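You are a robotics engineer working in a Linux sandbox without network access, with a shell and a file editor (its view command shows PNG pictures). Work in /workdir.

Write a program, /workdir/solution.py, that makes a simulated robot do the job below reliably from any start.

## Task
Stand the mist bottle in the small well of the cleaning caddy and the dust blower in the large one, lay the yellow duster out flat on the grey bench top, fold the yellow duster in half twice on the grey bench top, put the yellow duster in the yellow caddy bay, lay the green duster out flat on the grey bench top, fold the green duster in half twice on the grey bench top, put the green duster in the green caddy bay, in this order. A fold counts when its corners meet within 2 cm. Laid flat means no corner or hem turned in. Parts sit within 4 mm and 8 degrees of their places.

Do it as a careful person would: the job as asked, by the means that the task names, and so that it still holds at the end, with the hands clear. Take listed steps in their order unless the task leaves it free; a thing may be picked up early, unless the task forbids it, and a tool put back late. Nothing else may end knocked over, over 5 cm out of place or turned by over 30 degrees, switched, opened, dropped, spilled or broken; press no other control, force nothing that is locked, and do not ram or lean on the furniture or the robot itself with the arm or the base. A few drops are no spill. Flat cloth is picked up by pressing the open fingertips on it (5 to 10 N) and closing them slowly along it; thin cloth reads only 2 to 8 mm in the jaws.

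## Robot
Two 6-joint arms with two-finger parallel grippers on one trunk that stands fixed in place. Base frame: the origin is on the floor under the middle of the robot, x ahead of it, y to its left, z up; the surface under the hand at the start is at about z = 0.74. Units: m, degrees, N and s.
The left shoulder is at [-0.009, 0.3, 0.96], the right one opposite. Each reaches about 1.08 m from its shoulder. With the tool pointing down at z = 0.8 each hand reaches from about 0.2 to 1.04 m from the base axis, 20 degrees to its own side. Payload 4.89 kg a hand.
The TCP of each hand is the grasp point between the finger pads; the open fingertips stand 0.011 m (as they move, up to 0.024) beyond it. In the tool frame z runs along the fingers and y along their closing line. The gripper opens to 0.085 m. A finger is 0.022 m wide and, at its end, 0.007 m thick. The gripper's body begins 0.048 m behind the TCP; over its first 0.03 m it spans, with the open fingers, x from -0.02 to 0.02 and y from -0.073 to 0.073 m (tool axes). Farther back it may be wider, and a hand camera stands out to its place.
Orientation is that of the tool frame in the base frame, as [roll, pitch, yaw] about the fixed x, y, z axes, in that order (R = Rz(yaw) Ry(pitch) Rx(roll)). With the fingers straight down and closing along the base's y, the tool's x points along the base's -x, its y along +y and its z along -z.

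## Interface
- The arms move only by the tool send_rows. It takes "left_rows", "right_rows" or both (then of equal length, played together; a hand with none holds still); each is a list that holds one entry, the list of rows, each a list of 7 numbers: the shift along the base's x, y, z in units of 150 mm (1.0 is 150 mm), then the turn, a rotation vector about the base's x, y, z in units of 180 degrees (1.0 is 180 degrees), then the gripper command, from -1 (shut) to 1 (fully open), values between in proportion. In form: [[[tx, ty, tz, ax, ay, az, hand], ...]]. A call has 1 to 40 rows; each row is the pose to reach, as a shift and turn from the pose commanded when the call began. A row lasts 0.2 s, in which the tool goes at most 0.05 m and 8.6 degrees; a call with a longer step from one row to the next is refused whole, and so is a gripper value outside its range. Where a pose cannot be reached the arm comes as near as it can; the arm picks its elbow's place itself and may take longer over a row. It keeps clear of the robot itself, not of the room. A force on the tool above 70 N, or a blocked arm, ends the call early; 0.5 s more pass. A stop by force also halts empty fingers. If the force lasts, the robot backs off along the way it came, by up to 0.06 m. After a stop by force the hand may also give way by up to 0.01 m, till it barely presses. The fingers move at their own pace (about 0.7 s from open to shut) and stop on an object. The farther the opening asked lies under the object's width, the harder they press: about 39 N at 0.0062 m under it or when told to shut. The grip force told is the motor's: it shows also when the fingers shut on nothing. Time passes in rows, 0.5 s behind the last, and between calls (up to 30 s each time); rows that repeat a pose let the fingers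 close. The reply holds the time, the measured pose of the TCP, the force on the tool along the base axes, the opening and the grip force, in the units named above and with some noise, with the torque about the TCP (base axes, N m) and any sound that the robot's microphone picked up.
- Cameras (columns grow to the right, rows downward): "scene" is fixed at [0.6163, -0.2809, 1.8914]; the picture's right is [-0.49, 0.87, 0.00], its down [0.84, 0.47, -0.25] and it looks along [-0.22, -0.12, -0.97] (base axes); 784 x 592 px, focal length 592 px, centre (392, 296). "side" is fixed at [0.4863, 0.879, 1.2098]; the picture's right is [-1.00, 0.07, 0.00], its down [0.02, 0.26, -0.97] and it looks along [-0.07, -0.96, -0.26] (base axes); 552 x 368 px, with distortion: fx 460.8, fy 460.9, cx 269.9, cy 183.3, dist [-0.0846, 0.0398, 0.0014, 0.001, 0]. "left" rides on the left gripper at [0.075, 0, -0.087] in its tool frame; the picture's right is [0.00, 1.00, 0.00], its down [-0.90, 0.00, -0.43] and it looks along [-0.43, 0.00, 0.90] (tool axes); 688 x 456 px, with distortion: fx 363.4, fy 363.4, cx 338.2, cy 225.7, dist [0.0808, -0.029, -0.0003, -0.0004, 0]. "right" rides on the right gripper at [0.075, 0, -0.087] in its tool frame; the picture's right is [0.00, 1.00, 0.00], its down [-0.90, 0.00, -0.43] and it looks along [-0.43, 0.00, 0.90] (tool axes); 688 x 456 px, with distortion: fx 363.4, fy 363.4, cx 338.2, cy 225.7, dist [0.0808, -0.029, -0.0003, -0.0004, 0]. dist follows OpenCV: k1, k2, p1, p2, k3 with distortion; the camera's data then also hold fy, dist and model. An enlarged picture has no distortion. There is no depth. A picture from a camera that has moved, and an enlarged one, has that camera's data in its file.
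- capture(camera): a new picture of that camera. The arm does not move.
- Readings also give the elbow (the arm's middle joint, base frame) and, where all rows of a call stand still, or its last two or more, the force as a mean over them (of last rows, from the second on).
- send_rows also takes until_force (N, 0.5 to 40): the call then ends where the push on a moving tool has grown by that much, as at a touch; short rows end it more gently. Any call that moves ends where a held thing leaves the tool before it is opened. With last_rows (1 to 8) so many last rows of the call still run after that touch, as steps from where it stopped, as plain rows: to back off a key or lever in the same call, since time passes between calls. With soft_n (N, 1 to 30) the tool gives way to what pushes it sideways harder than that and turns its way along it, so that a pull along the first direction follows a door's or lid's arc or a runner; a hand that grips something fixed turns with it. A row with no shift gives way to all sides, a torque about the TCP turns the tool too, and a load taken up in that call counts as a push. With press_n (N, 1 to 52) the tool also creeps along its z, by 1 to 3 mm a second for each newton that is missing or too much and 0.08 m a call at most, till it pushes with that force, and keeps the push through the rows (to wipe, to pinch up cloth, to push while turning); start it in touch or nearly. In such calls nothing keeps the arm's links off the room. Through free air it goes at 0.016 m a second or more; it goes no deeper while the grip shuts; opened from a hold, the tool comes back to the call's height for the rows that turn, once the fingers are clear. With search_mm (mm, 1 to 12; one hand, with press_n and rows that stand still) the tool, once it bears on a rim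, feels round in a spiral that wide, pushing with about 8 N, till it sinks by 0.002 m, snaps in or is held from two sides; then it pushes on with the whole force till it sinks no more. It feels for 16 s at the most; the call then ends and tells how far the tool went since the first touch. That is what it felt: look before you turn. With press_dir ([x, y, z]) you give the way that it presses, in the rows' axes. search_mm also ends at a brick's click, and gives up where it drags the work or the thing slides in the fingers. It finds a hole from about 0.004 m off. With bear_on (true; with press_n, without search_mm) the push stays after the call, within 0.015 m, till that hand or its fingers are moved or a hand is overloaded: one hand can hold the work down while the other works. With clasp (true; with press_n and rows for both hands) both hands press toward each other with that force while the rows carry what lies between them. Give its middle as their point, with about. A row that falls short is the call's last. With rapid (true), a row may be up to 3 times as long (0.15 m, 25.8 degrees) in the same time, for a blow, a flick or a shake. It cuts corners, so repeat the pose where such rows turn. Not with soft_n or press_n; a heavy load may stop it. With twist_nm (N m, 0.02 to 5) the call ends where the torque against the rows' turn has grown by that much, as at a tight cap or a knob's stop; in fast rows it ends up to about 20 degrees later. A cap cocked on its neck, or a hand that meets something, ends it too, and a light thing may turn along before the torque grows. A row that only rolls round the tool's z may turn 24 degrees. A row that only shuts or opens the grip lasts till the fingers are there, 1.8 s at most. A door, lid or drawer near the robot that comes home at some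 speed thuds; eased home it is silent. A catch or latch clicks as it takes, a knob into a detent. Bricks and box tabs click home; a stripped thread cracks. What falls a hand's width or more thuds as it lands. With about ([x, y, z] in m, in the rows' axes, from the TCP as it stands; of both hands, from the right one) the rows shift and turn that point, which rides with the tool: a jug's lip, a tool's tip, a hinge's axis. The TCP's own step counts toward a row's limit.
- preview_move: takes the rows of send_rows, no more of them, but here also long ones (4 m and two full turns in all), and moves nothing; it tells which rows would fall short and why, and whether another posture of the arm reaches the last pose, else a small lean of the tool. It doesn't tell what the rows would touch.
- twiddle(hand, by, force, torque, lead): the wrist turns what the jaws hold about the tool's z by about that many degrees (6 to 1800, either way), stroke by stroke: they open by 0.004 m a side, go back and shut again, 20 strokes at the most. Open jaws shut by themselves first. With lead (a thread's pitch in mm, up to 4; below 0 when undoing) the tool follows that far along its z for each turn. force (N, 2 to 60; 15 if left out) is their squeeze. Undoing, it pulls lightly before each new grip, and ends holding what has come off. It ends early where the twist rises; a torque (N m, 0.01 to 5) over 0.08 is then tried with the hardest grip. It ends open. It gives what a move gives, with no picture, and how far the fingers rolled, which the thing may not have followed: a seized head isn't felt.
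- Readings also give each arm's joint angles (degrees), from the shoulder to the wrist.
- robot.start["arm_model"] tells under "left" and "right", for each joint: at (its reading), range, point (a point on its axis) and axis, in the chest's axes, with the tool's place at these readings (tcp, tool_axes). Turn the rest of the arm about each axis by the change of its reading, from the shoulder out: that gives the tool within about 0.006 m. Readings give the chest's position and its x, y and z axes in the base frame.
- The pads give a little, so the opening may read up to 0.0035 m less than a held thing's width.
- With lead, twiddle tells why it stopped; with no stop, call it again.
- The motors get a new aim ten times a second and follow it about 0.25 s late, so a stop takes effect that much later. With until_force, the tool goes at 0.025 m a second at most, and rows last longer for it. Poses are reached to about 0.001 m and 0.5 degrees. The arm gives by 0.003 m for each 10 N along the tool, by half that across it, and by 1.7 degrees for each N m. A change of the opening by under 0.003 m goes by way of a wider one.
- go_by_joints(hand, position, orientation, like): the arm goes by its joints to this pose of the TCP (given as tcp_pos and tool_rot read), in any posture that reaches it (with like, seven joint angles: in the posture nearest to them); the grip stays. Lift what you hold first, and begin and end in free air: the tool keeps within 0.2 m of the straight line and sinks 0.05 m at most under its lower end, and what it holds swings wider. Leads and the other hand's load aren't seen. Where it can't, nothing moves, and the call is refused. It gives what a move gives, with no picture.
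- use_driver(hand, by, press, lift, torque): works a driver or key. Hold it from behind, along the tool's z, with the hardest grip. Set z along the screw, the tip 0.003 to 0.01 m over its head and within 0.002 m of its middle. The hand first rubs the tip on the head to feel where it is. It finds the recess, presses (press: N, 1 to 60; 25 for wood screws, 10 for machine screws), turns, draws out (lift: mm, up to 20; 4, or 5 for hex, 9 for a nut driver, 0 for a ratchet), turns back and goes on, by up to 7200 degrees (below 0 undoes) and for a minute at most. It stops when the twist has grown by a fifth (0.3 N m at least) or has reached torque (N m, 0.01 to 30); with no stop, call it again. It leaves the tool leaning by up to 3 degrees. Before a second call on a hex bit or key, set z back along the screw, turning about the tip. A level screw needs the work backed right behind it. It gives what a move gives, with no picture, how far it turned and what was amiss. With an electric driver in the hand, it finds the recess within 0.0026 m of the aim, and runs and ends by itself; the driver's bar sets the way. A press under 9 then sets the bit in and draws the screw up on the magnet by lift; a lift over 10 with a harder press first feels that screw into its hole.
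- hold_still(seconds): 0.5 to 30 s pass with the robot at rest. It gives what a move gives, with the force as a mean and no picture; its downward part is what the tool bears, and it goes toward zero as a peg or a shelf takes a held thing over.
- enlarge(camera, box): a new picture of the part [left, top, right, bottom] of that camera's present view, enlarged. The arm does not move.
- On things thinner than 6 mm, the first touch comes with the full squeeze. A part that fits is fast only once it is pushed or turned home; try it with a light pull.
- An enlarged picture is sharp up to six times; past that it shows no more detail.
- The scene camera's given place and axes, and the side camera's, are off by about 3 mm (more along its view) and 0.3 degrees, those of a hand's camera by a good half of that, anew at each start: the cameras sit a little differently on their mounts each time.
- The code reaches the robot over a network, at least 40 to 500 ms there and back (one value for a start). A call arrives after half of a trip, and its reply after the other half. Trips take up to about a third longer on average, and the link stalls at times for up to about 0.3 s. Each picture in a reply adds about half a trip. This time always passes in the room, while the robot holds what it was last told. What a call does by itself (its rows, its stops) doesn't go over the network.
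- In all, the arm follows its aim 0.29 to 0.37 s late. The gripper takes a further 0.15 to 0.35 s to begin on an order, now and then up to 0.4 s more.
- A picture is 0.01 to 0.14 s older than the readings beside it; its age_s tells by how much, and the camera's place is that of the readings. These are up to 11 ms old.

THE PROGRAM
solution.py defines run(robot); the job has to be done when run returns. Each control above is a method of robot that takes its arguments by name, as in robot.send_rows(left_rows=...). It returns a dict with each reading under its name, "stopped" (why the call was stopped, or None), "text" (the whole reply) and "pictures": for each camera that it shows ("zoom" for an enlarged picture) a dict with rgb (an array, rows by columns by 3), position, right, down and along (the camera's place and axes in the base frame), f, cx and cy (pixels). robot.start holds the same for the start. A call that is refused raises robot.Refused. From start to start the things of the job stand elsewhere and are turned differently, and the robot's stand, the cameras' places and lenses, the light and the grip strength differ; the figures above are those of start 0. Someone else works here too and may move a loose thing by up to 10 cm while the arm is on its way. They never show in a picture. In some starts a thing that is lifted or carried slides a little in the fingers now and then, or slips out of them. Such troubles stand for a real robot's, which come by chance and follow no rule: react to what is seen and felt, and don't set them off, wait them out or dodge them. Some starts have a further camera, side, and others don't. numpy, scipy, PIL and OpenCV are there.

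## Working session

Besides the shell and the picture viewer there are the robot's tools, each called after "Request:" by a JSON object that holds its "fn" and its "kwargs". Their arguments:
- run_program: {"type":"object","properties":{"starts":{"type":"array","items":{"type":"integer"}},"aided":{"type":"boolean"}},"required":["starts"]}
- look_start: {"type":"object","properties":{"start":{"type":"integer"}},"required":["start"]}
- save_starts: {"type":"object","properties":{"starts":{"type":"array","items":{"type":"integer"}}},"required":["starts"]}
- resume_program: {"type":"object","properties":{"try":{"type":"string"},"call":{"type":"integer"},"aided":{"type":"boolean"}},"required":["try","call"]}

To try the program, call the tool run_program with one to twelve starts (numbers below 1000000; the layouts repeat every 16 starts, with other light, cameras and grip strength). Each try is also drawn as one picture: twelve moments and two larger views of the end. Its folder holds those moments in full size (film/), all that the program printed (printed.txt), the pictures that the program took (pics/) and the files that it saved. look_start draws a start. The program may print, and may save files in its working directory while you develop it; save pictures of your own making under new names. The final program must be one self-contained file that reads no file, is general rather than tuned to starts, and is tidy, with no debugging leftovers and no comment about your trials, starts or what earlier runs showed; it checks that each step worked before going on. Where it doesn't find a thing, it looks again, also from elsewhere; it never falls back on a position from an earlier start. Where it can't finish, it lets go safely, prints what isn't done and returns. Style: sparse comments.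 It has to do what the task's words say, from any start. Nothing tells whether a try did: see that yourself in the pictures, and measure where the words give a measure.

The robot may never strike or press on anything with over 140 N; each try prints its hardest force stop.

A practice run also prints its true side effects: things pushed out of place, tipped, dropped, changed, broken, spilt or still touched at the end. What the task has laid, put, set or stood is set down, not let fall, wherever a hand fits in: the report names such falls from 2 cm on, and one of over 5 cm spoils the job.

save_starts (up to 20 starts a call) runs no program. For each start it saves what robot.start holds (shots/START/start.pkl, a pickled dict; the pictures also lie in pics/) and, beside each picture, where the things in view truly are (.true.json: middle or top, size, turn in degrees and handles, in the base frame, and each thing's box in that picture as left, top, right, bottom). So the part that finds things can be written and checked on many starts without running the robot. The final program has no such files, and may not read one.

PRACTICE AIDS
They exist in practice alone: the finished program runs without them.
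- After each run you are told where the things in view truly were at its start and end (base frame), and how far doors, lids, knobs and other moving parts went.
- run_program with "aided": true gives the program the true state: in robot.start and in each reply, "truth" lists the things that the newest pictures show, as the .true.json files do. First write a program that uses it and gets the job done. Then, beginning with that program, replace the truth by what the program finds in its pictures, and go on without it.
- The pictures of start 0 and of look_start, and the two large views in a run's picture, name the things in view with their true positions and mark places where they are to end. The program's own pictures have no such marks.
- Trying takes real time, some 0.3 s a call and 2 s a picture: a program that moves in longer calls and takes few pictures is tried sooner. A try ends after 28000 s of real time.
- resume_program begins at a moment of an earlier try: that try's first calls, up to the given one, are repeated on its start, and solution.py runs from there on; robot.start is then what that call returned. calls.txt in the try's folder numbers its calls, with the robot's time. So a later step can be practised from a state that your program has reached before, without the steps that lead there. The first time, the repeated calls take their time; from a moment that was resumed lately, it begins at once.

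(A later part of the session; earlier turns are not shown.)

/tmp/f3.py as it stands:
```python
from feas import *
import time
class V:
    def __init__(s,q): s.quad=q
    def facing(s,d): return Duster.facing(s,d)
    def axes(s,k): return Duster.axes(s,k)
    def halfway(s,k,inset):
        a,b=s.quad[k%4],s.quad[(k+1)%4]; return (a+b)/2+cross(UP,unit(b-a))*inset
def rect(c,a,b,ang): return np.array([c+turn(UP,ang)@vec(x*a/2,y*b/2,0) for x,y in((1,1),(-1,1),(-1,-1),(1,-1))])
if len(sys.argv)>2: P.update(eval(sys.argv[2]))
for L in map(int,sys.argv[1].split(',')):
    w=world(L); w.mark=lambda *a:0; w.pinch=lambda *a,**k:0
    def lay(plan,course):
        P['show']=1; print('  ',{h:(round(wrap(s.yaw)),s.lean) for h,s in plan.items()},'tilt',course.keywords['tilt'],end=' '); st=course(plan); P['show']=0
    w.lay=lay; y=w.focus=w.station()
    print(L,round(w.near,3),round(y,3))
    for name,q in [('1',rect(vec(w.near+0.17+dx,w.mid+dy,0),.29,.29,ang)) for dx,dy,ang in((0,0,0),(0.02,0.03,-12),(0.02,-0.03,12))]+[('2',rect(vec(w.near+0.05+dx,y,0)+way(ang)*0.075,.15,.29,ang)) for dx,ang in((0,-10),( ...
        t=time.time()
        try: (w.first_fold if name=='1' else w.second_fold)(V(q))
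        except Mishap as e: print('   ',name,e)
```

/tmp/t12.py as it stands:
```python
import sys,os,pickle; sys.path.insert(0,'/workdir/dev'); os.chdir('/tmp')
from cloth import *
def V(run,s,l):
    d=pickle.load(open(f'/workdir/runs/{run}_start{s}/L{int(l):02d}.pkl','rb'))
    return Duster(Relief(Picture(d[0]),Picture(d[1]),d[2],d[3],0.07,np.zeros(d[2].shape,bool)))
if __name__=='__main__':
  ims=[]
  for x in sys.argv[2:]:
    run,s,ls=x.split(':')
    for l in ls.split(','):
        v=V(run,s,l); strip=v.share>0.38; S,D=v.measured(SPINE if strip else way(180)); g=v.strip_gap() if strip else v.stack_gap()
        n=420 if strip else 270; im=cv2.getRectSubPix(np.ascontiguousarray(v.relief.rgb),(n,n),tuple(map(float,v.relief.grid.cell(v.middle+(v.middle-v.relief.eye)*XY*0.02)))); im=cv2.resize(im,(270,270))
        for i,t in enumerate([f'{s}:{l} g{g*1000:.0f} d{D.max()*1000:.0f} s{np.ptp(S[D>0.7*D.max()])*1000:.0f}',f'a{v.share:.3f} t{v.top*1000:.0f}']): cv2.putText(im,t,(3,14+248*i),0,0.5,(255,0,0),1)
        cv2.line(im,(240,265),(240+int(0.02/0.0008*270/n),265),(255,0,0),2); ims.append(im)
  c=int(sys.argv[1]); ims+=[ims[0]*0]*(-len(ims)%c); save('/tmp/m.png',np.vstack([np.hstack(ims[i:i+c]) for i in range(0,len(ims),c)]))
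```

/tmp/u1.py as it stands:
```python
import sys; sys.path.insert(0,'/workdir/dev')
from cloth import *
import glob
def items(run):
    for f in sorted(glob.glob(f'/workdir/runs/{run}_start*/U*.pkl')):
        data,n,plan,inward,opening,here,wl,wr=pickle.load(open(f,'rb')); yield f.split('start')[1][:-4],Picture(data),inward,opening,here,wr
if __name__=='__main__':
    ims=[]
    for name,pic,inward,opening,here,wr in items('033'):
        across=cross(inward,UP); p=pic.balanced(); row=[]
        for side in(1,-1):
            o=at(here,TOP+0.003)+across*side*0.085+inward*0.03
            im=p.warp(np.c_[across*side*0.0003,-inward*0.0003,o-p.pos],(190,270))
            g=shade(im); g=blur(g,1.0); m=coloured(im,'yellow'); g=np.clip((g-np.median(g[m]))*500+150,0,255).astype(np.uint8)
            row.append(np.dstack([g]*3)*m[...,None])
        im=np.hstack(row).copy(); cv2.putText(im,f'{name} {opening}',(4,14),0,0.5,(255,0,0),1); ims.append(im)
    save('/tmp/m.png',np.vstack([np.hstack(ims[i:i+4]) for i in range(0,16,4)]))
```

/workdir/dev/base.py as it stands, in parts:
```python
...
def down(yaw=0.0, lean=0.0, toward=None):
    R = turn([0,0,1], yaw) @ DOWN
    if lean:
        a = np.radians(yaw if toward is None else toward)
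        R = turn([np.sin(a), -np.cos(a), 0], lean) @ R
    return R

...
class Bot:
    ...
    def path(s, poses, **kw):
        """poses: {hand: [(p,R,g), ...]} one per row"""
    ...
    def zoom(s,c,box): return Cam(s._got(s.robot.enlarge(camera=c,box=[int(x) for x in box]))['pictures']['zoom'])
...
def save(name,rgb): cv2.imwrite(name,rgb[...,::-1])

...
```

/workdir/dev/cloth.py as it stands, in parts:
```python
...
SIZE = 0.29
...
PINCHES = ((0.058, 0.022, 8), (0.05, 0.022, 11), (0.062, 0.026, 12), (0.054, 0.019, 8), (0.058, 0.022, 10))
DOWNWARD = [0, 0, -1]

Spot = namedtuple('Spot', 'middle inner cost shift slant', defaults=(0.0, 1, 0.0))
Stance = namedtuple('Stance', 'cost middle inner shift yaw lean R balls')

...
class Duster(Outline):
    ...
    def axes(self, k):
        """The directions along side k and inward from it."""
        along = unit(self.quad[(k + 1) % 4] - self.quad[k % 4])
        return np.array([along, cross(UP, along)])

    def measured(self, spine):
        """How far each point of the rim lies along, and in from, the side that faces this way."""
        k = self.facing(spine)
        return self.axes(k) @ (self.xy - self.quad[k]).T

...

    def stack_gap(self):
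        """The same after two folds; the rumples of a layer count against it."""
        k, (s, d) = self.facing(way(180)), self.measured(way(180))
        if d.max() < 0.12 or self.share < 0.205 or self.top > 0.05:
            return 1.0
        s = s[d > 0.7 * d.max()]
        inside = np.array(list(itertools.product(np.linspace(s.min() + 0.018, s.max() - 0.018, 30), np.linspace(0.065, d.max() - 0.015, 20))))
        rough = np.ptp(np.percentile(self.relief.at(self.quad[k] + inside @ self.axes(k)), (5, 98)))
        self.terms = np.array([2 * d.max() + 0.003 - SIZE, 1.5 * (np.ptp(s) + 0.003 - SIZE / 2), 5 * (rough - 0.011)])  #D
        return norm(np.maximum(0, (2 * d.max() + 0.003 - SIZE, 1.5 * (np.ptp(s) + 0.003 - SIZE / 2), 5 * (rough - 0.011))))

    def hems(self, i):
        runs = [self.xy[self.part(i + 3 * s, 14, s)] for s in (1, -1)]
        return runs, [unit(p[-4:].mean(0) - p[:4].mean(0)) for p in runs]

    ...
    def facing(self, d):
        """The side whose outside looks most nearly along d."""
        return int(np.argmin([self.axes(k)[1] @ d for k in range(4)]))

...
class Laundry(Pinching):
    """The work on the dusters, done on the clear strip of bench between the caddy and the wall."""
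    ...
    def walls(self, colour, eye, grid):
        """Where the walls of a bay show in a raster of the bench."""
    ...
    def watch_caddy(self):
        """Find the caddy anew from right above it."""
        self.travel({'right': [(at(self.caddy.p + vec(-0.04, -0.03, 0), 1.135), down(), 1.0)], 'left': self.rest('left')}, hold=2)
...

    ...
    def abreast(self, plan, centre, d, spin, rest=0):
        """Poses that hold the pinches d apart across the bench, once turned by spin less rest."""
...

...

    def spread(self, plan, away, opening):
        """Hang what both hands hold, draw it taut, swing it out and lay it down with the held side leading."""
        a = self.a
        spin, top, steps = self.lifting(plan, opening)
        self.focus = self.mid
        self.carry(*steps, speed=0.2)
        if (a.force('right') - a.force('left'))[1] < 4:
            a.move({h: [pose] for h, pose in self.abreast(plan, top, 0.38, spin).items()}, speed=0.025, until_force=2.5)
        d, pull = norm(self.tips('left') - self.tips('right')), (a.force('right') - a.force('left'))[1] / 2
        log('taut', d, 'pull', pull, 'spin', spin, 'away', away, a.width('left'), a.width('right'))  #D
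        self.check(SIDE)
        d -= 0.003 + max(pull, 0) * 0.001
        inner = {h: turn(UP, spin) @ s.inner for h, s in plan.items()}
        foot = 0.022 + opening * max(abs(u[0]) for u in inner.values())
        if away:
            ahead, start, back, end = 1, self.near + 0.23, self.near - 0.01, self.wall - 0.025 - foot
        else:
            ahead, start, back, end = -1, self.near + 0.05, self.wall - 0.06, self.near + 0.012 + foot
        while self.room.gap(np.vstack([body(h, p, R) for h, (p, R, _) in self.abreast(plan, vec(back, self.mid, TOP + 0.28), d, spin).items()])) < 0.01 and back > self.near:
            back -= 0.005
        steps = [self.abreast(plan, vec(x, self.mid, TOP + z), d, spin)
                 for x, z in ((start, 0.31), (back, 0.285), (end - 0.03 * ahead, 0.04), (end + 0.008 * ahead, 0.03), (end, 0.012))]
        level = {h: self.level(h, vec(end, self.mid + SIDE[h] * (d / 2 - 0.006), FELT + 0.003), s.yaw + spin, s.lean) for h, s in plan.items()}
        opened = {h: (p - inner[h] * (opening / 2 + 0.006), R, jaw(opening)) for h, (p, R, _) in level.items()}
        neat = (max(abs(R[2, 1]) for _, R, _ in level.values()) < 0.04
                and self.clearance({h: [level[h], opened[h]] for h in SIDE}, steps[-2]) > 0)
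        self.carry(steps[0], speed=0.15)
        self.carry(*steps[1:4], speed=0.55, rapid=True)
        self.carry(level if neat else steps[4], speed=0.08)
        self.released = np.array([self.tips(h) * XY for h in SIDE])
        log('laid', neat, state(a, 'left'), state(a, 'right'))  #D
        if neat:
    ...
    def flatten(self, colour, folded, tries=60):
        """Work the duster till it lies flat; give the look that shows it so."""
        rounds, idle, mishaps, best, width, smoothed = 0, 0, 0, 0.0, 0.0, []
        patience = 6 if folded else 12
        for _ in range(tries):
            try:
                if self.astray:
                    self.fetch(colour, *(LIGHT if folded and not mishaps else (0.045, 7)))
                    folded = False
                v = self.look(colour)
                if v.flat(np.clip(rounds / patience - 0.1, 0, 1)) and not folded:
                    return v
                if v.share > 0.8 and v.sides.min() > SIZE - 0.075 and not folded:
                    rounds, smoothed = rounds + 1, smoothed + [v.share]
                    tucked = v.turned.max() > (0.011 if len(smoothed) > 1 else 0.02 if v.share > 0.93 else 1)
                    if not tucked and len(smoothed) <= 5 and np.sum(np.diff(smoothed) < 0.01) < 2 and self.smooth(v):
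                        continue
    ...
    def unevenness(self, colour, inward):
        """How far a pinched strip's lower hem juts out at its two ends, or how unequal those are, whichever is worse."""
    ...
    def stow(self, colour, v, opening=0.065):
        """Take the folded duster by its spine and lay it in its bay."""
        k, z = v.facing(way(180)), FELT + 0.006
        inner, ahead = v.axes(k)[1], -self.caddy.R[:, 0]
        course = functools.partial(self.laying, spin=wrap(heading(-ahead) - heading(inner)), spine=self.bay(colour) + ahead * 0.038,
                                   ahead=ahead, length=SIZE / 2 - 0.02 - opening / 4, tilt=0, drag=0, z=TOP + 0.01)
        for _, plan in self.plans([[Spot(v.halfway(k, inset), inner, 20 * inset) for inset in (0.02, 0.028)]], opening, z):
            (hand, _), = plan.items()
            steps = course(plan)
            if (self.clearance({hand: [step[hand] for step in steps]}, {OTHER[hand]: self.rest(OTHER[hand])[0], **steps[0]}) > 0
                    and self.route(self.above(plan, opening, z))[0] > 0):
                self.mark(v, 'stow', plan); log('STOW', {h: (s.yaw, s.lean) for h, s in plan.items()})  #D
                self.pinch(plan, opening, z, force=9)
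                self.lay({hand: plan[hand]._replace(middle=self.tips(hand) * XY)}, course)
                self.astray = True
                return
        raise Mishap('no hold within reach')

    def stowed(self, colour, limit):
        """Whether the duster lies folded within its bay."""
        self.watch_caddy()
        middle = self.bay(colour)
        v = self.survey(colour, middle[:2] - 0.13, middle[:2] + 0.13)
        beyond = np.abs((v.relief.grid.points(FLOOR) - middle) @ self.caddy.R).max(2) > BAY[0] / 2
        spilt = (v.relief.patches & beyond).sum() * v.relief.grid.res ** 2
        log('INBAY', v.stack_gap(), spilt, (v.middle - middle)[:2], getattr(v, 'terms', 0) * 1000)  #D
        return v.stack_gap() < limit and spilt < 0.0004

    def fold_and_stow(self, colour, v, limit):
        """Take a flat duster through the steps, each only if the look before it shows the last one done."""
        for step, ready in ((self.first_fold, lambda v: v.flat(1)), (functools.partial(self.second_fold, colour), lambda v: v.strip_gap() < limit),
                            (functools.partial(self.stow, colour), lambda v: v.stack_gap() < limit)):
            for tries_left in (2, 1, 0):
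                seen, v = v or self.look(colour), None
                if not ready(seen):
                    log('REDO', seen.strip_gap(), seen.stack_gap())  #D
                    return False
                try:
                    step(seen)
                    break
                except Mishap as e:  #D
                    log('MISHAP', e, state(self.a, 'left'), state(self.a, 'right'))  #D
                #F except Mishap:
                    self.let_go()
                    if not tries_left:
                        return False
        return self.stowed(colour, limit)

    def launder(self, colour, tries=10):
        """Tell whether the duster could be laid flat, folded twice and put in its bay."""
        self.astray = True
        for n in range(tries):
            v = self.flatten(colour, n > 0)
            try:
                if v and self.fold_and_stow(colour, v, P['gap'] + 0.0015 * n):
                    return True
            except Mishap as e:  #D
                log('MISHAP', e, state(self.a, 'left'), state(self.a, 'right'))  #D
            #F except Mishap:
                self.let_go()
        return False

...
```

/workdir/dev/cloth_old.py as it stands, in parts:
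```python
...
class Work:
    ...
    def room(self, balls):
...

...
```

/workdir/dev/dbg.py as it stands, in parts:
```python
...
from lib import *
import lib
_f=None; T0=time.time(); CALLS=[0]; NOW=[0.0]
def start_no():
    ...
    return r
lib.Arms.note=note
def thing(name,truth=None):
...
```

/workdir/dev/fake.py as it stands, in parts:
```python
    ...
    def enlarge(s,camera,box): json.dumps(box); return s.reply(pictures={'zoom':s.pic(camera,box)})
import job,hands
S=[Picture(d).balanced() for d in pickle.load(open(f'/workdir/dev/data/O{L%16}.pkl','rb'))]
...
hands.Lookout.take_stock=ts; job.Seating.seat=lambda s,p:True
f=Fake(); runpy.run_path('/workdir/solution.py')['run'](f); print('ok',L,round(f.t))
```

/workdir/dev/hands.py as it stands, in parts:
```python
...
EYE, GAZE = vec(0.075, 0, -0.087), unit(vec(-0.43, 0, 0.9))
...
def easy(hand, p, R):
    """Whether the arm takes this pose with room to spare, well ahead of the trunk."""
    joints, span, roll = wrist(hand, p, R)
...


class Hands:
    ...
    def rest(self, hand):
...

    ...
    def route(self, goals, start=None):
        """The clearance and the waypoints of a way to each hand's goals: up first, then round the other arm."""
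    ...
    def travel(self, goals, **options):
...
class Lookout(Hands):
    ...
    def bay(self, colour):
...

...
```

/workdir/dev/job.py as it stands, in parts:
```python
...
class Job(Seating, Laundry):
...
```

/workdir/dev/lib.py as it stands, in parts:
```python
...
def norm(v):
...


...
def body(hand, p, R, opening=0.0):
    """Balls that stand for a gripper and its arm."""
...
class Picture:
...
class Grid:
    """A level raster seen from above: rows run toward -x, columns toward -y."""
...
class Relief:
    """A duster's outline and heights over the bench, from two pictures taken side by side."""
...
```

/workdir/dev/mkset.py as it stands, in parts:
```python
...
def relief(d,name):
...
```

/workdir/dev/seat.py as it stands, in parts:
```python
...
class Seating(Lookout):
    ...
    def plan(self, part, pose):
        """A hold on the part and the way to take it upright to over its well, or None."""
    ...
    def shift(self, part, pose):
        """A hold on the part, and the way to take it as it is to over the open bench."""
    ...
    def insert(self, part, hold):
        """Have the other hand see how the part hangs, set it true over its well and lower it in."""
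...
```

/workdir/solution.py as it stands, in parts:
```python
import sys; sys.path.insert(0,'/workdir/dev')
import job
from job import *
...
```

```bash
cd /workdir; python3 - <<'E'
s=open('dev/cloth.py').read()
def rep(a,b,n=1):
    global s
    assert s.count(a)==n,(a,s.count(a)); s=s.replace(a,b)
# spread: keep the laying clear of the room
a=s.index("        if away:\n            ahead, start"); b=s.index("        opened = {h: (p - inner[h]")
s=s[:a]+'''        ahead, end = (1, self.wall - 0.025 - foot) if away else (-1, self.near + 0.012 + foot)
        end, self.focus = self.landing(plan, d, spin, end, ahead)
        start, back = (self.near + 0.23, self.near - 0.01) if away else (self.near + 0.05, self.wall - 0.06)
        while back > self.near and self.spare(self.abreast(plan, vec(back, self.focus, TOP + 0.28), d, spin)) < 0.01:
            back -= 0.005
        steps = [self.abreast(plan, vec(x, self.focus, TOP + z), d, spin)
                 for x, z in ((start, 0.31), (back, 0.285), (end - 0.03 * ahead, 0.04), (end + 0.008 * ahead, 0.03), (end, 0.012))]
        level = {h: self.level(h, vec(end, self.focus + SIDE[h] * (d / 2 - 0.006), FELT + 0.003), s.yaw + spin, s.lean) for h, s in plan.items()}
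'''+s[b:]
rep('''    def spread(self, plan, away, opening):''','''    def spare(self, poses):
        """The room that is left round the arms at these poses, with the fingers a little open."""
        return self.room.gap(np.vstack([body(h, p, R, 0.025) for h, (p, R, _) in poses.items()]))

    def landing(self, plan, d, spin, end, ahead):
        """The place nearest to the end of the swing where both hands can come down clear of the room."""
        def worth(shift):
            poses = self.abreast(plan, vec(end - ahead * shift[0], self.mid - shift[1], TOP + 0.012), d, spin)
            return 20 * min(0, self.spare(poses) - 0.004) - 2 * shift[0] - shift[1]

        short, aside = max(itertools.product((0, 0.01, 0.02, 0.035, 0.05), (0, 0.02, 0.04, 0.06, 0.09)), key=worth)
        if short or aside: log('landing', short, aside, worth((0, 0)) / 20, worth((short, aside)) / 20)  #D
        return end - ahead * short, self.mid - aside

    def spread(self, plan, away, opening):''')
# stack measure
a=s.index("    def stack_gap(self):"); b=s.index("    def hems(self, i):")
s=s[:a]+'''    def stack(self):
        """The length and width of the twice folded duster, how rumpled its top is, and the height of its spine."""
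        k, (s, d) = self.facing(way(180)), self.measured(way(180))
        s = s[d > 0.7 * d.max()]

        def heights(margin, *band):
            spots = itertools.product(np.linspace(s.min() + margin, s.max() - margin, 30), np.linspace(*band, 20))
            return self.relief.at(self.quad[k] + np.array(list(spots)) @ self.axes(k))

        rough = np.ptp(np.percentile(heights(0.018, 0.065, d.max() - 0.015), (5, 98)))
        return Stack(d.max(), np.ptp(s), rough, np.percentile(heights(0.012, 0.008, 0.04), 80))

    def stack_gap(self):
        """How far apart the corners lie after two folds; the rumples of a layer count against it."""
        length, width, rough, _ = self.stack()
        if length < 0.12 or self.share < 0.205 or self.top > 0.05:
            return 1.0
        self.terms = np.array([2 * length + 0.003 - SIZE, 1.5 * (width + 0.003 - SIZE / 2), 5 * (rough - 0.011), _])  #D
        return norm(np.maximum(0, (2 * length + 0.003 - SIZE, 1.5 * (width + 0.003 - SIZE / 2), 5 * (rough - 0.011))))

'''+s[b:]
rep("Stance = namedtuple(","Stack = namedtuple('Stack', 'length width rough spine')\nStance = namedtuple(")
rep("lambda v: v.stack_gap() < limit)):","lambda v: max(v.stack_gap(), v.stack().spine) < limit)):")
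rep("        return self.stowed(colour, limit)\n","        return self.stowed(colour, limit + 0.009)\n")
rep("P['gap'] + 0.0015 * n","0.024 + 0.0015 * n")
rep('''        k, z = v.facing(way(180)), FELT + 0.006
''','''        self.watch_caddy()
        k, z = v.facing(way(180)), FELT + 0.006
''')
rep('''        for _ in range(tries):
            try:
                if self.astray:''','''        for _ in range(tries):
            if self.a.now['time_s'] > TIME_ALLOWED:
                break
            try:
                if self.astray:''')
rep("DOWNWARD = [0, 0, -1]\n","DOWNWARD = [0, 0, -1]\nTIME_ALLOWED = 1250\n")
open('dev/cloth.py','w').write(s)
E
cat > dev/build.py <<'E'
"""python3 dev/build.py [debug] : writes solution.py as one file"""
import sys,re
debug='debug' in sys.argv
HEAD='"""Stands a mist bottle and a dust blower in a caddy\'s wells, then lays out, folds and stows two dusters."""\n'
def part(name):
    out=[]
    for l in open(f'/workdir/dev/{name}.py').read().split('\n'):
        if re.match(r'from \w+ import \*',l): continue
        if debug: out.append(l)
        elif l.rstrip().endswith('#D'): continue
        else: out.append(l.replace('#F ',''))
    return '\n'.join(out).strip('\n')
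names=['lib']+(['dbg'] if debug else [])+['sight','hands','seat','cloth','job']+(['extra'] if debug else [])
s=HEAD+'\n\n\n'.join(map(part,names))+'\n'
if debug: s=s.replace("sys.path.insert(0,'/workdir/dev')\n",'').replace('import lib\n','').replace('lib.Arms','Arms')
open('/workdir/solution.py','w').write(s); print(len(s.split('\n')),'lines')
E
cat > dev/extra.py <<'E'
def closeup(w,name,c,pitches,yaws=(90,70,110,50,30),half=0.08):
    for pitch,yaw in itertools.product(pitches,yaws):
        R=down(yaw,pitch-25.5); goal={'right':[(c-R@GAZE*0.25-R@EYE,R,1.0)],'left':w.rest('left')}
        if easy('right',*goal['right'][0][:2]) and w.route(goal)[0]>0:
            try:
                w.travel(goal,hold=2); p=w.a.zoom('right',[c+vec(x,y,0)*half for x in(-1,1) for y in(-1,1)]); save(name+'.png',p.rgb)
            except Mishap as e: log('closeup',e)
            return
    log('noview')
_withdraw=Job.withdraw
def withdraw(s):
    _withdraw(s)
    if s.caddy:
        for colour in BAYS: closeup(s,'G'+colour[0],at(s.bay(colour),TOP)-s.caddy.R[:,0]*0.04-s.caddy.R[:,1]*0.0,(50,42,58),yaws=(90,110,70,130,50,150),half=0.09)
        _withdraw(s)
Job.withdraw=withdraw
E
cd /tmp; sed -i "s/P.update(eval(sys.argv\[2\]))/0/; s/P\['show'\]=1; //; s/; P\['show'\]=0//; s/,end=' ');/);/; s/(w.first_fold if name=='1' else w.second_fold)(V(q))/w.first_fold(V(q)) if name=='1' else w.second_fold('yellow',V(q))/; s/w.lay=lay;/w.lay=lay; w.carry=lambda *a,**k:0; w.unevenness=lambda *a:0; w.a.width=lambda h:0.004;/" f3.py; python3 f3.py 0,1,3,5,6,12; grep -n "def stow" -A8 /workdir/dev/cloth.py; grep -n "close(" /workdir/runs/032*/solution.py 2>/dev/null | head; python3 -m pyflakes --version
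```

```text
0 0.681 -0.17
   {'left': (90, 0), 'right': (90, 0)} tilt 30
   {'left': (78, 0), 'right': (78, 0)} tilt 30
   {'left': (-78, 0), 'right': (-78, 0)} tilt 30
   {'left': (-10, 24), 'right': (-10, -16)} tilt 30
   {'left': (-4, 28), 'right': (-4, -12)} tilt 30
   {'left': (-16, 16), 'right': (-16, -20)} tilt 30
1 0.631 -0.08
   {'left': (90, 0), 'right': (90, 0)} tilt 30
   {'left': (78, 0), 'right': (78, 0)} tilt 30
   {'left': (-78, 0), 'right': (-78, 0)} tilt 30
   {'left': (-10, 16), 'right': (-10, -24)} tilt 30
   {'left': (-4, 24), 'right': (-4, -16)} tilt 30
   {'left': (-16, 16), 'right': (-16, -24)} tilt 30
3 0.682 -0.17
   {'left': (90, 0), 'right': (90, 0)} tilt 30
   {'left': (78, 0), 'right': (78, 0)} tilt 30
   {'left': (-78, 0), 'right': (-78, 0)} tilt 30
   {'left': (-10, 24), 'right': (-10, -16)} tilt 30
   {'left': (-4, 28), 'right': (-4, -12)} tilt 22
   {'left': (-16, 16), 'right': (-16, -20)} tilt 30
5 0.681 -0.17
   {'left': (90, 0), 'right': (90, 0)} tilt 30
   {'left': (78, 0), 'right': (78, 0)} tilt 30
   {'left': (-78, 0), 'right': (-78, 0)} tilt 30
   {'left': (-10, 24), 'right': (-10, -16)} tilt 30
   {'left': (-4, 28), 'right': (-4, -12)} tilt 30
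   {'left': (-16, 16), 'right': (-16, -20)} tilt 30
6 0.631 -0.08
   {'left': (90, 0), 'right': (90, 0)} tilt 30
   {'left': (78, 0), 'right': (78, 0)} tilt 30
   {'left': (-78, 0), 'right': (-78, 0)} tilt 30
   {'left': (-10, 16), 'right': (-10, -24)} tilt 30
   {'left': (-4, 24), 'right': (-4, -16)} tilt 30
   {'left': (-16, 16), 'right': (-16, -24)} tilt 30
12 0.631 -0.06
   {'left': (90, 0), 'right': (90, 0)} tilt 30
   {'left': (78, 0), 'right': (78, 0)} tilt 30
   {'left': (-78, 0), 'right': (-78, 0)} tilt 30
   {'left': (-10, 16), 'right': (-10, -20)} tilt 30
   {'left': (-4, 28), 'right': (-4, -12)} tilt 30
   {'left': (-16, 16), 'right': (-16, -24)} tilt 30
703:    def stow(self, colour, v, opening=0.065):
704-        """Take the folded duster by its spine and lay it in its bay."""
705-        self.watch_caddy()
706-        k, z = v.facing(way(180)), FELT + 0.006
707-        inner, ahead = v.axes(k)[1], -self.caddy.R[:, 0]
708-        course = functools.partial(self.laying, spin=wrap(heading(-ahead) - heading(inner)), spine=self.bay(colour) + ahead * 0.038,
709-                                   ahead=ahead, length=SIZE / 2 - 0.02 - opening / 4, tilt=0, drag=0, z=TOP + 0.01)
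710-        for _, plan in self.plans([[Spot(v.halfway(k, inset), inner, 20 * inset) for inset in (0.02, 0.028)]], opening, z):
711-            (hand, _), = plan.items()
--
722:    def stowed(self, colour, limit):
723-        """Whether the duster lies folded within its bay."""
724-        self.watch_caddy()
725-        middle = self.bay(colour)
726-        v = self.survey(colour, middle[:2] - 0.13, middle[:2] + 0.13)
727-        beyond = np.abs((v.relief.grid.points(FLOOR) - middle) @ self.caddy.R).max(2) > BAY[0] / 2
728-        spilt = (v.relief.patches & beyond).sum() * v.relief.grid.res ** 2
729-        log('INBAY', v.stack_gap(), spilt, (v.middle - middle)[:2], getattr(v, 'terms', 0) * 1000)  #D
730-        return v.stack_gap() < limit and spilt < 0.0004
/workdir/runs/032_start400/solution.py:10:def close(w,name,c,pitches,yaws=(90,70,110,50,30),half=0.08):
/workdir/runs/032_start400/solution.py:28:        if s.fresh: s.fresh=False; close(s,'F',at(v.middle,TOP)+vec(0.01,-0.06,0),(58,50,42))
/workdir/runs/032_start400/solution.py:34:        if s.__dict__.pop('fresh2',0): close(s,'G',s.bay(colour)+vec(0.02,-0.05,0),(44,38,30))
/workdir/runs/032_start402/solution.py:10:def close(w,name,c,pitches,yaws=(90,70,110,50,30),half=0.08):
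/workdir/runs/032_start402/solution.py:28:        if s.fresh: s.fresh=False; close(s,'F',at(v.middle,TOP)+vec(0.01,-0.06,0),(58,50,42))
/workdir/runs/032_start402/solution.py:34:        if s.__dict__.pop('fresh2',0): close(s,'G',s.bay(colour)+vec(0.02,-0.05,0),(44,38,30))
/workdir/runs/032_start403/solution.py:10:def close(w,name,c,pitches,yaws=(90,70,110,50,30),half=0.08):
/workdir/runs/032_start403/solution.py:28:        if s.fresh: s.fresh=False; close(s,'F',at(v.middle,TOP)+vec(0.01,-0.06,0),(58,50,42))
/workdir/runs/032_start403/solution.py:34:        if s.__dict__.pop('fresh2',0): close(s,'G',s.bay(colour)+vec(0.02,-0.05,0),(44,38,30))
/workdir/runs/032_start404/solution.py:10:def close(w,name,c,pitches,yaws=(90,70,110,50,30),half=0.08):
python3.13: No module named pyflakes
```

```bash
cd /workdir; sed -i "s/at(s.bay(colour),TOP)-s.caddy.R\[:,0\]\*0.04-s.caddy.R\[:,1\]\*0.0,(50,42,58),yaws=(90,110,70,130,50,150),half=0.09/s.bay(colour)+vec(0.02,-0.04,0),(46,38,54),yaws=(90,70,110,50,130,30),half=0.085/" dev/extra.py
python3 dev/build.py debug; sed -i 's/^import job,hands$/import types; G=runpy.run_path("\/workdir\/solution.py"); job=hands=types.SimpleNamespace(**G)/; s/^f=Fake(); runpy.run_path.*run.\](f);/f=Fake(); G["run"](f);/' dev/fake.py; tail -12 dev/fake.py; (time python3 dev/fake.py 3) 2>&1 | tail -8; grep -c . /tmp/fake/000_start3/log.txt; grep "STEP\|END\|landing\|REDO\|INBAY\|MISHAP\|UNEVEN\|noview\|closeup" /tmp/fake/000_start3/log.txt | cut -c1-150 | head -30
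```

```text
2059 lines
    def capture(s,camera): return s.reply(pictures={camera:s.pic(camera)})
    def enlarge(s,camera,box): json.dumps(box); return s.reply(pictures={'zoom':s.pic(camera,box)})
import types; G=runpy.run_path("/workdir/solution.py"); job=hands=types.SimpleNamespace(**G)
S=[Picture(d).balanced() for d in pickle.load(open(f'/workdir/dev/data/O{L%16}.pkl','rb'))]
_ov=hands.Lookout.overview
hands.Lookout.overview=lambda s:(_ov(s),S)[1]; hands.Lookout.check_caddy=lambda s,p:0
_ts=hands.Lookout.take_stock
def ts(s):
    _ts(s)
    for part in job.PARTS: s.place_part(part,[job.Pose(s.well(part),np.eye(3))])
hands.Lookout.take_stock=ts; job.Seating.seat=lambda s,p:True
f=Fake(); G["run"](f); print('ok',L,round(f.t))
  File "/workdir/solution.py", line 1541, in survey
    pickle.dump((first.data, second.data, grid, colour, self.caddy), open(self.name + '.pkl', 'wb')); save(self.name + '.png', draw(relief))  #D
    ~~~~~~~~~~~^^^^^^^^^^^^^^^^^^^^^^^^^^^^^^^^^^^^^^^^^^^^^^^^^^^^^^^^^^^^^^^^^^^^^^^^^^^^^^^^^^^^^
_pickle.PicklingError: Can't pickle <class '<run_path>.Grid'>: import of module '<run_path>' failed

real	0m2.997s
user	0m3.599s
sys	0m0.186s
26
[0|0|c0] STEP bottle
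[0|0|c0] STEP blower
[0|0|c0] STEP yellow
[24|3|c18] END 5
```

```bash
cd /tmp; python3 - <<'E' 2>&1 | tail -50
import sys; sys.path.insert(0,'/tmp')
from sk import *
for run in ('032','033'):
  for d in sorted(glob.glob(f'/workdir/runs/{run}_start*')):
    s=d.split('start')[1]
    for f in sorted(glob.glob(d+'/[FG]*.png')):
        n=int(f[-6:-4]); v=V(run,s,n); g=v.stack_gap()
        if g>0.06: continue
        print(run,s,f[-7:-4],f'g{g*1000:.0f}',(np.array(v.stack())*1000).round(),'share',round(v.share,3))
E
```

```text
032 400 F13 g15 [149. 148.   6.  19.] share 0.254
032 400 F23 g39 [162. 149.  13.  23.] share 0.256
032 400 G14 g20 [135. 149.  14.  33.] share 0.226
032 404 F10 g30 [155. 153.  13.  25.] share 0.248
032 404 F22 g26 [156. 143.   9.  13.] share 0.253
032 404 G11 g37 [161. 144.  13.  32.] share 0.248
032 404 G23 g20 [151. 142.  13.  24.] share 0.248
032 406 F10 g56 [163. 161.  16.  17.] share 0.272
032 406 F18 g18 [149. 144.  14.  29.] share 0.235
032 412 F23 g22 [148. 145.  15.  13.] share 0.249
032 412 G24 g12 [148. 147.  12.  26.] share 0.244
032 413 F13 g8 [147. 145.   6.  20.] share 0.246
032 413 G14 g17 [143. 153.   7.  28.] share 0.239
032 414 F09 g39 [161. 147.  14.  14.] share 0.26
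032 414 F19 g7 [142. 139.  12.  27.] share 0.232
032 414 F30 g11 [147. 147.   8.  14.] share 0.252
032 416 F20 g11 [147. 147.   7.  15.] share 0.251
032 416 G21 g18 [145. 154.   5.  29.] share 0.248
032 418 F10 g24 [155. 147.  10.  18.] share 0.255
032 422 F06 g7 [146. 145.   6.  12.] share 0.25
032 422 F15 g21 [150. 153.  11.  25.] share 0.244
033 436 F11 g7 [145. 146.   8.  16.] share 0.247
033 441 F09 g31 [159. 144.   8.  14.] share 0.259
033 444 F12 g10 [145. 148.   7.  21.] share 0.244
033 446 F11 g37 [152. 145.  18.  23.] share 0.248
```

```bash
cd /workdir; cat /tmp/t12.py | head -30; grep -n "pickle" dev/{lib,sight,hands,seat,cloth,job}.py | cut -c1-200; grep -ln "L{.*pkl\|\.pkl" /tmp/*.py dev/*.py | tr '\n' ' '; cat dev/story.py; cat /tmp/D.py; cat dev/pick.py
```

```text
import sys,os,pickle; sys.path.insert(0,'/workdir/dev'); os.chdir('/tmp')
from cloth import *
def V(run,s,l):
    d=pickle.load(open(f'/workdir/runs/{run}_start{s}/L{int(l):02d}.pkl','rb'))
    return Duster(Relief(Picture(d[0]),Picture(d[1]),d[2],d[3],0.07,np.zeros(d[2].shape,bool)))
if __name__=='__main__':
  ims=[]
  for x in sys.argv[2:]:
    run,s,ls=x.split(':')
    for l in ls.split(','):
        v=V(run,s,l); strip=v.share>0.38; S,D=v.measured(SPINE if strip else way(180)); g=v.strip_gap() if strip else v.stack_gap()
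        n=420 if strip else 270; im=cv2.getRectSubPix(np.ascontiguousarray(v.relief.rgb),(n,n),tuple(map(float,v.relief.grid.cell(v.middle+(v.middle-v.relief.eye)*XY*0.02)))); im=cv2.resize(im,(270,270))
        for i,t in enumerate([f'{s}:{l} g{g*1000:.0f} d{D.max()*1000:.0f} s{np.ptp(S[D>0.7*D.max()])*1000:.0f}',f'a{v.share:.3f} t{v.top*1000:.0f}']): cv2.putText(im,t,(3,14+248*i),0,0.5,(255,0,0),1)
        cv2.line(im,(240,265),(240+int(0.02/0.0008*270/n),265),(255,0,0),2); ims.append(im)
  c=int(sys.argv[1]); ims+=[ims[0]*0]*(-len(ims)%c); save('/tmp/m.png',np.vstack([np.hstack(ims[i:i+c]) for i in range(0,len(ims),c)]))
dev/cloth.py:309:        pickle.dump((first.data, second.data, grid, colour, self.caddy), open(self.name + '.pkl', 'wb')); save(self.name + '.png', draw(relief))  #D
dev/cloth.py:664:        self.k = getattr(self, 'k', 0) + 1; pickle.dump((picture.data, self.n, None, inward, 0, self.tips('right'), self.a.width('left'), self.a.width('right')), open(f'U{self.k:02d}.
/tmp/ear.py /tmp/feas.py /tmp/g.py /tmp/lay.py /tmp/prof.py /tmp/rect.py /tmp/s2.py /tmp/s3.py /tmp/t1.py /tmp/t12.py /tmp/t13.py /tmp/t5.py /tmp/t6.py /tmp/t7.py /tmp/t8.py /tmp/u1.py dev/cloth.py dev/cloth_015.py dev/cloth_018.py dev/cloth_020.py dev/cloth_024.py dev/cloth_025.py dev/cloth_028.py dev/cloth_029.py dev/cloth_030.py dev/cloth_031.py dev/cloth_032.py dev/cloth_033.py dev/cloth_old.py dev/corn.py dev/corner_t.py dev/fake.py dev/mkset.py dev/plan_t.py dev/sharp_t.py import sys,glob,re
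run=sys.argv[1]
for d in sorted(glob.glob(f'/workdir/runs/{run}_start*'),key=lambda d:int(re.findall(r'\d+',d)[-1])):
    if len(sys.argv)>2 and d.split('start')[-1] not in sys.argv[2].split(','): continue
    out=[]
    for l in open(d+'/log.txt'):
        w=l.split()
        if len(w)<2 or l[0]!='[': continue
        last=w[0]
        if w[1]=='look': 
            g=min(map(float,w[-2:])) if 'gaps' in w else 1
            if out and out[-1].startswith(('FOLD1','C','R0','R2','R3','R5')) and g<1: g=min(map(float,w[-2:])); out.append(f"[{w[2][1:]}:{float(w[5]):.2f} g{g*1000:.0f}]")
            else: out.append(f"[{w[2][1:]}:{float(w[5]):.2f}]")
        elif w[1]=='taut': out.append(f"{float(w[2])*100:.0f}{'+' if w[8]=='True' else '-'}")
        elif w[1]=='kind' and w[2]!='A': out[-1]+=w[2]
        elif w[1]=='LIGHT': out.append('l')
        elif w[1]=='ENDSEEN': out.append('E'+w[2].replace('[','').replace(']','')[:0]+','.join(str(round(float(x))) for x in re.findall(r'-?[\d.]+',w[2]))+f'b{float(w[3]):.2f}')
        elif w[1]=='RELAY': out.append('R'+w[2][3:]+'N'+w[3])
        elif w[1]=='drawn': out.append('d')
        elif w[1] in('brush','bare','FLIP','STOW'): out.append(w[1])
        elif w[1]=='CURE': out.append(f'cure{w[2]}{float(w[4]):.0f}')
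        elif w[1]=='TRY': out.append(f'v{w[2]}:{float(w[4])*1000:.1f}')
        elif w[1]=='CATCH': out.append(f'C{float(w[2])*1000:.1f}/{float(w[3])*1000:.1f}')
        elif w[1]=='UNEVEN': n=[float(x) for x in re.findall(r'-?[\d.]+',w[3]+w[4])]; out[-1]+=f' U{w[2]}:d{n[0]-n[1]:.0f}s{n[2]:.0f},{n[3]:.0f}'
        elif w[1]=='INBAY': out.append(f'BAY{float(w[2])*1000:.0f}/{float(w[3])*1e4:.0f}')
        elif w[1] in('END','REDO','searched','shift'): out.append(w[1]+(w[2] if w[1]=='END' else ''))
        elif w[1]=='plan': out.append('p')
        elif w[1]=='in': out.append('i')
        elif w[1]=='MISHAP': out.append('M('+' '.join(w[2:7])[:22]+')')
        elif w[1] in('tilt','TRIAL','AGAIN','TIGHT','CRASH','cannot','trail','FOLD','STEP'): out.append(w[1]+(w[2] if w[1] in('tilt','STEP','FOLD') else '')+('('+','.join(w[3:6])+')' if w[1]=='FOLD' and len(w)>3 else ''))
    print(d.split('start')[-1],last,' '.join(out).replace('trail','T'))
import sys,glob,os
from PIL import Image,ImageDraw
run=sys.argv[1]; cols=int(sys.argv[2]); w=int(sys.argv[3]); fs=[]
for a in sys.argv[4:]:
    s,pat=a.split(':')
    for p in pat.split(','): fs+=sorted(glob.glob(f'runs/{run}_start{s}/{p}.png'))
ims=[]
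for f in fs:
    im=Image.open(f).convert('RGB'); im=im.resize((w,int(w*im.height/im.width))); ImageDraw.Draw(im).text((4,4),f.split('start')[1],fill=(255,0,0)); ims.append(im)
h=max(i.height for i in ims); M=Image.new('RGB',(cols*w,h*((len(ims)+cols-1)//cols)))
for i,im in enumerate(ims): M.paste(im,(i%cols*w,i//cols*h))
M.save('/tmp/m.png')
import sys,cv2,numpy as np
# pick.py run cols width start:L ...   (picture over height map, cropped to the cloth)
run,cols,w=sys.argv[1],int(sys.argv[2]),int(sys.argv[3]); ims=[]; both='rgb' not in sys.argv
for x in sys.argv[4:]:
    if ':' not in x: continue
    s,ls=x.split(':')
    for l in ls.split(','):
        im=cv2.imread(f'/workdir/runs/{run}_start{s}/L{int(l):02d}.png'); W=im.shape[1]//2
        ys,xs=np.nonzero(im[:,W:].max(2)); m=(int((xs.min()+xs.max())/2),int((ys.min()+ys.max())/2)); n=int(max(np.ptp(xs),np.ptp(ys)))+40
        a,b=[cv2.resize(cv2.getRectSubPix(np.ascontiguousarray(x),(n,n),m),(w,w),interpolation=cv2.INTER_AREA) for x in (im[:,:W],im[:,W:])]
        cv2.putText(a,f'{s}:{l}',(4,w-5),0,0.5,(255,255,255),1); ims.append(np.vstack([a,b]) if both else a)
ims+=[ims[0]*0]*(-len(ims)%cols)
cv2.imwrite('/tmp/m.png',np.vstack([np.hstack(ims[i:i+cols]) for i in range(0,len(ims),cols)]))
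```

```bash
cd /workdir; python3 - <<'E'
s=open('dev/cloth.py').read()
s=s.replace("pickle.dump((first.data, second.data, grid, colour, self.caddy)","pickle.dump((first.data, second.data, (low, high), colour, tuple(self.caddy), self.walls(colour, first.pos, grid))")
open('dev/cloth.py','w').write(s)
s=open('/tmp/t12.py').read()
s=s.replace("    return Duster(Relief(Picture(d[0])","    if len(d)>5: return Duster(Relief(Picture(d[0]),Picture(d[1]),Grid(*d[2],0.0008),d[3],0.07,d[5]))\n    return Duster(Relief(Picture(d[0])")
open('/tmp/t12.py','w').write(s)
s=open('dev/story.py').read()
s=s.replace("if w[1]=='FOLD' and len(w)>3 else ''","if 0 else ''").replace("('END','REDO','searched','shift')","('END','REDO','searched','shift','landing')")
open('dev/story.py','w').write(s)
E
python3 dev/build.py debug; for L in 3 6; do python3 dev/fake.py $L 2>&1 | tail -4;  grep "STEP\|END\|landing\|REDO\|INBAY\|MISHAP\|UNEVEN\|noview\|closeup\|CRASH" /tmp/fake/000_start$L/log.txt | cut -c1-150 | head -24; done
```

```text
2059 lines
ok 3 1104
[0|0|c0] STEP bottle
[0|0|c0] STEP blower
[0|0|c0] STEP yellow
[288|7|c174] INBAY 0 0 [0.,0.001] [-5.906,-1.432,-53.658,3.795]
[288|7|c174] STEP green
[693|15|c408] INBAY 0 0 [0.001,0.] [-5.65,-1.978,-52.817,3.448]
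[693|15|c408] STEP check
[1091|24|c642] INBAY 0 0 [0.,0.001] [-5.784,-2.324,-53.466,3.733]
[1091|24|c642] STEP check
[1091|24|c642] STEP check
[1104|24|c650] END 0
ok 6 1009
[0|0|c0] STEP bottle
[0|0|c0] STEP blower
[0|0|c0] STEP yellow
[320|7|c194] INBAY 0 0 [0.002,0.002] [-5.868,-2.235,-53.414,3.691]
[320|7|c194] STEP green
[569|13|c348] INBAY 0 0 [0.001,0.002] [-5.831,-1.395,-52.74,3.835]
[569|13|c348] STEP check
[995|22|c624] INBAY 0 0 [0.002,0.002] [-5.478,-2.112,-53.376,3.55]
[995|22|c624] STEP check
[995|22|c624] STEP check
[1009|22|c632] END 0
```

```bash
cd /tmp; python3 - <<'E'
from u1 import *
import cloth
cloth.log=lambda *a:print('   ',*map(fmt,a),end=' ')
class A: pass
for name,pic,inward,opening,here,wr in items('033'):
    w=Laundry.__new__(Laundry); w.a=A(); w.a.see=lambda c:pic; w.a.width=lambda h:0.004; w.tips=lambda h:here
    print(name,round(w.unevenness('yellow',inward)*1000,1))
E
cd /workdir; cp solution.py dev/sol_034.py; python3 dev/build.py; python3 -m py_compile solution.py; grep -n "log(\|#D\|#F\|pickle\|save(" solution.py; cp solution.py dev/sol_034_clean.py; cp dev/sol_034.py solution.py
```

```text
    UNEVEN 1 [119.,123.] [0.,3.] 436/U01 4.4
    UNEVEN 1 [119.,115.5] [0.,4.] 436/U02 4.0
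    UNEVEN 1 [117.5,116.5] [0.,3.5] 436/U03 3.5
    UNEVEN 1 [119.,116.] [0.,3.] 436/U04 3.3
    UNEVEN 1 [129.5,127.5] [8.5,4.5] 441/U01 13.0
    UNEVEN 1 [127.,131.5] [22.5,9.5] 441/U02 32.0
    UNEVEN 1 [116.,116.5] [18.5,8.] 441/U03 26.5
    UNEVEN 1 [117.5,116.5] [16.5,7.5] 441/U04 24.0
    UNEVEN 1 [119.5,116.5] [0.,0.] 444/U01 3.3
    UNEVEN 1 [118.,116.5] [0.,0.] 444/U02 1.7
    UNEVEN 1 [113.5,105.5] [0.,0.] 444/U03 8.8
    UNEVEN 1 [115.5,114.75] [0.,0.] 444/U04 0.8
    UNEVEN 1 [119.5,127.] [0.,0.] 446/U01 8.2
    UNEVEN 1 [120.,127.] [0.,4.] 446/U02 7.7
    UNEVEN 1 [119.,106.] [0.,0.] 446/U03 14.3
    UNEVEN 1 [114.5,104.5] [12.25,0.] 446/U04 12.2
1880 lines
283:    return np.log(cv2.cvtColor(rgb, cv2.COLOR_RGB2GRAY).astype(np.float32) + 4)
```

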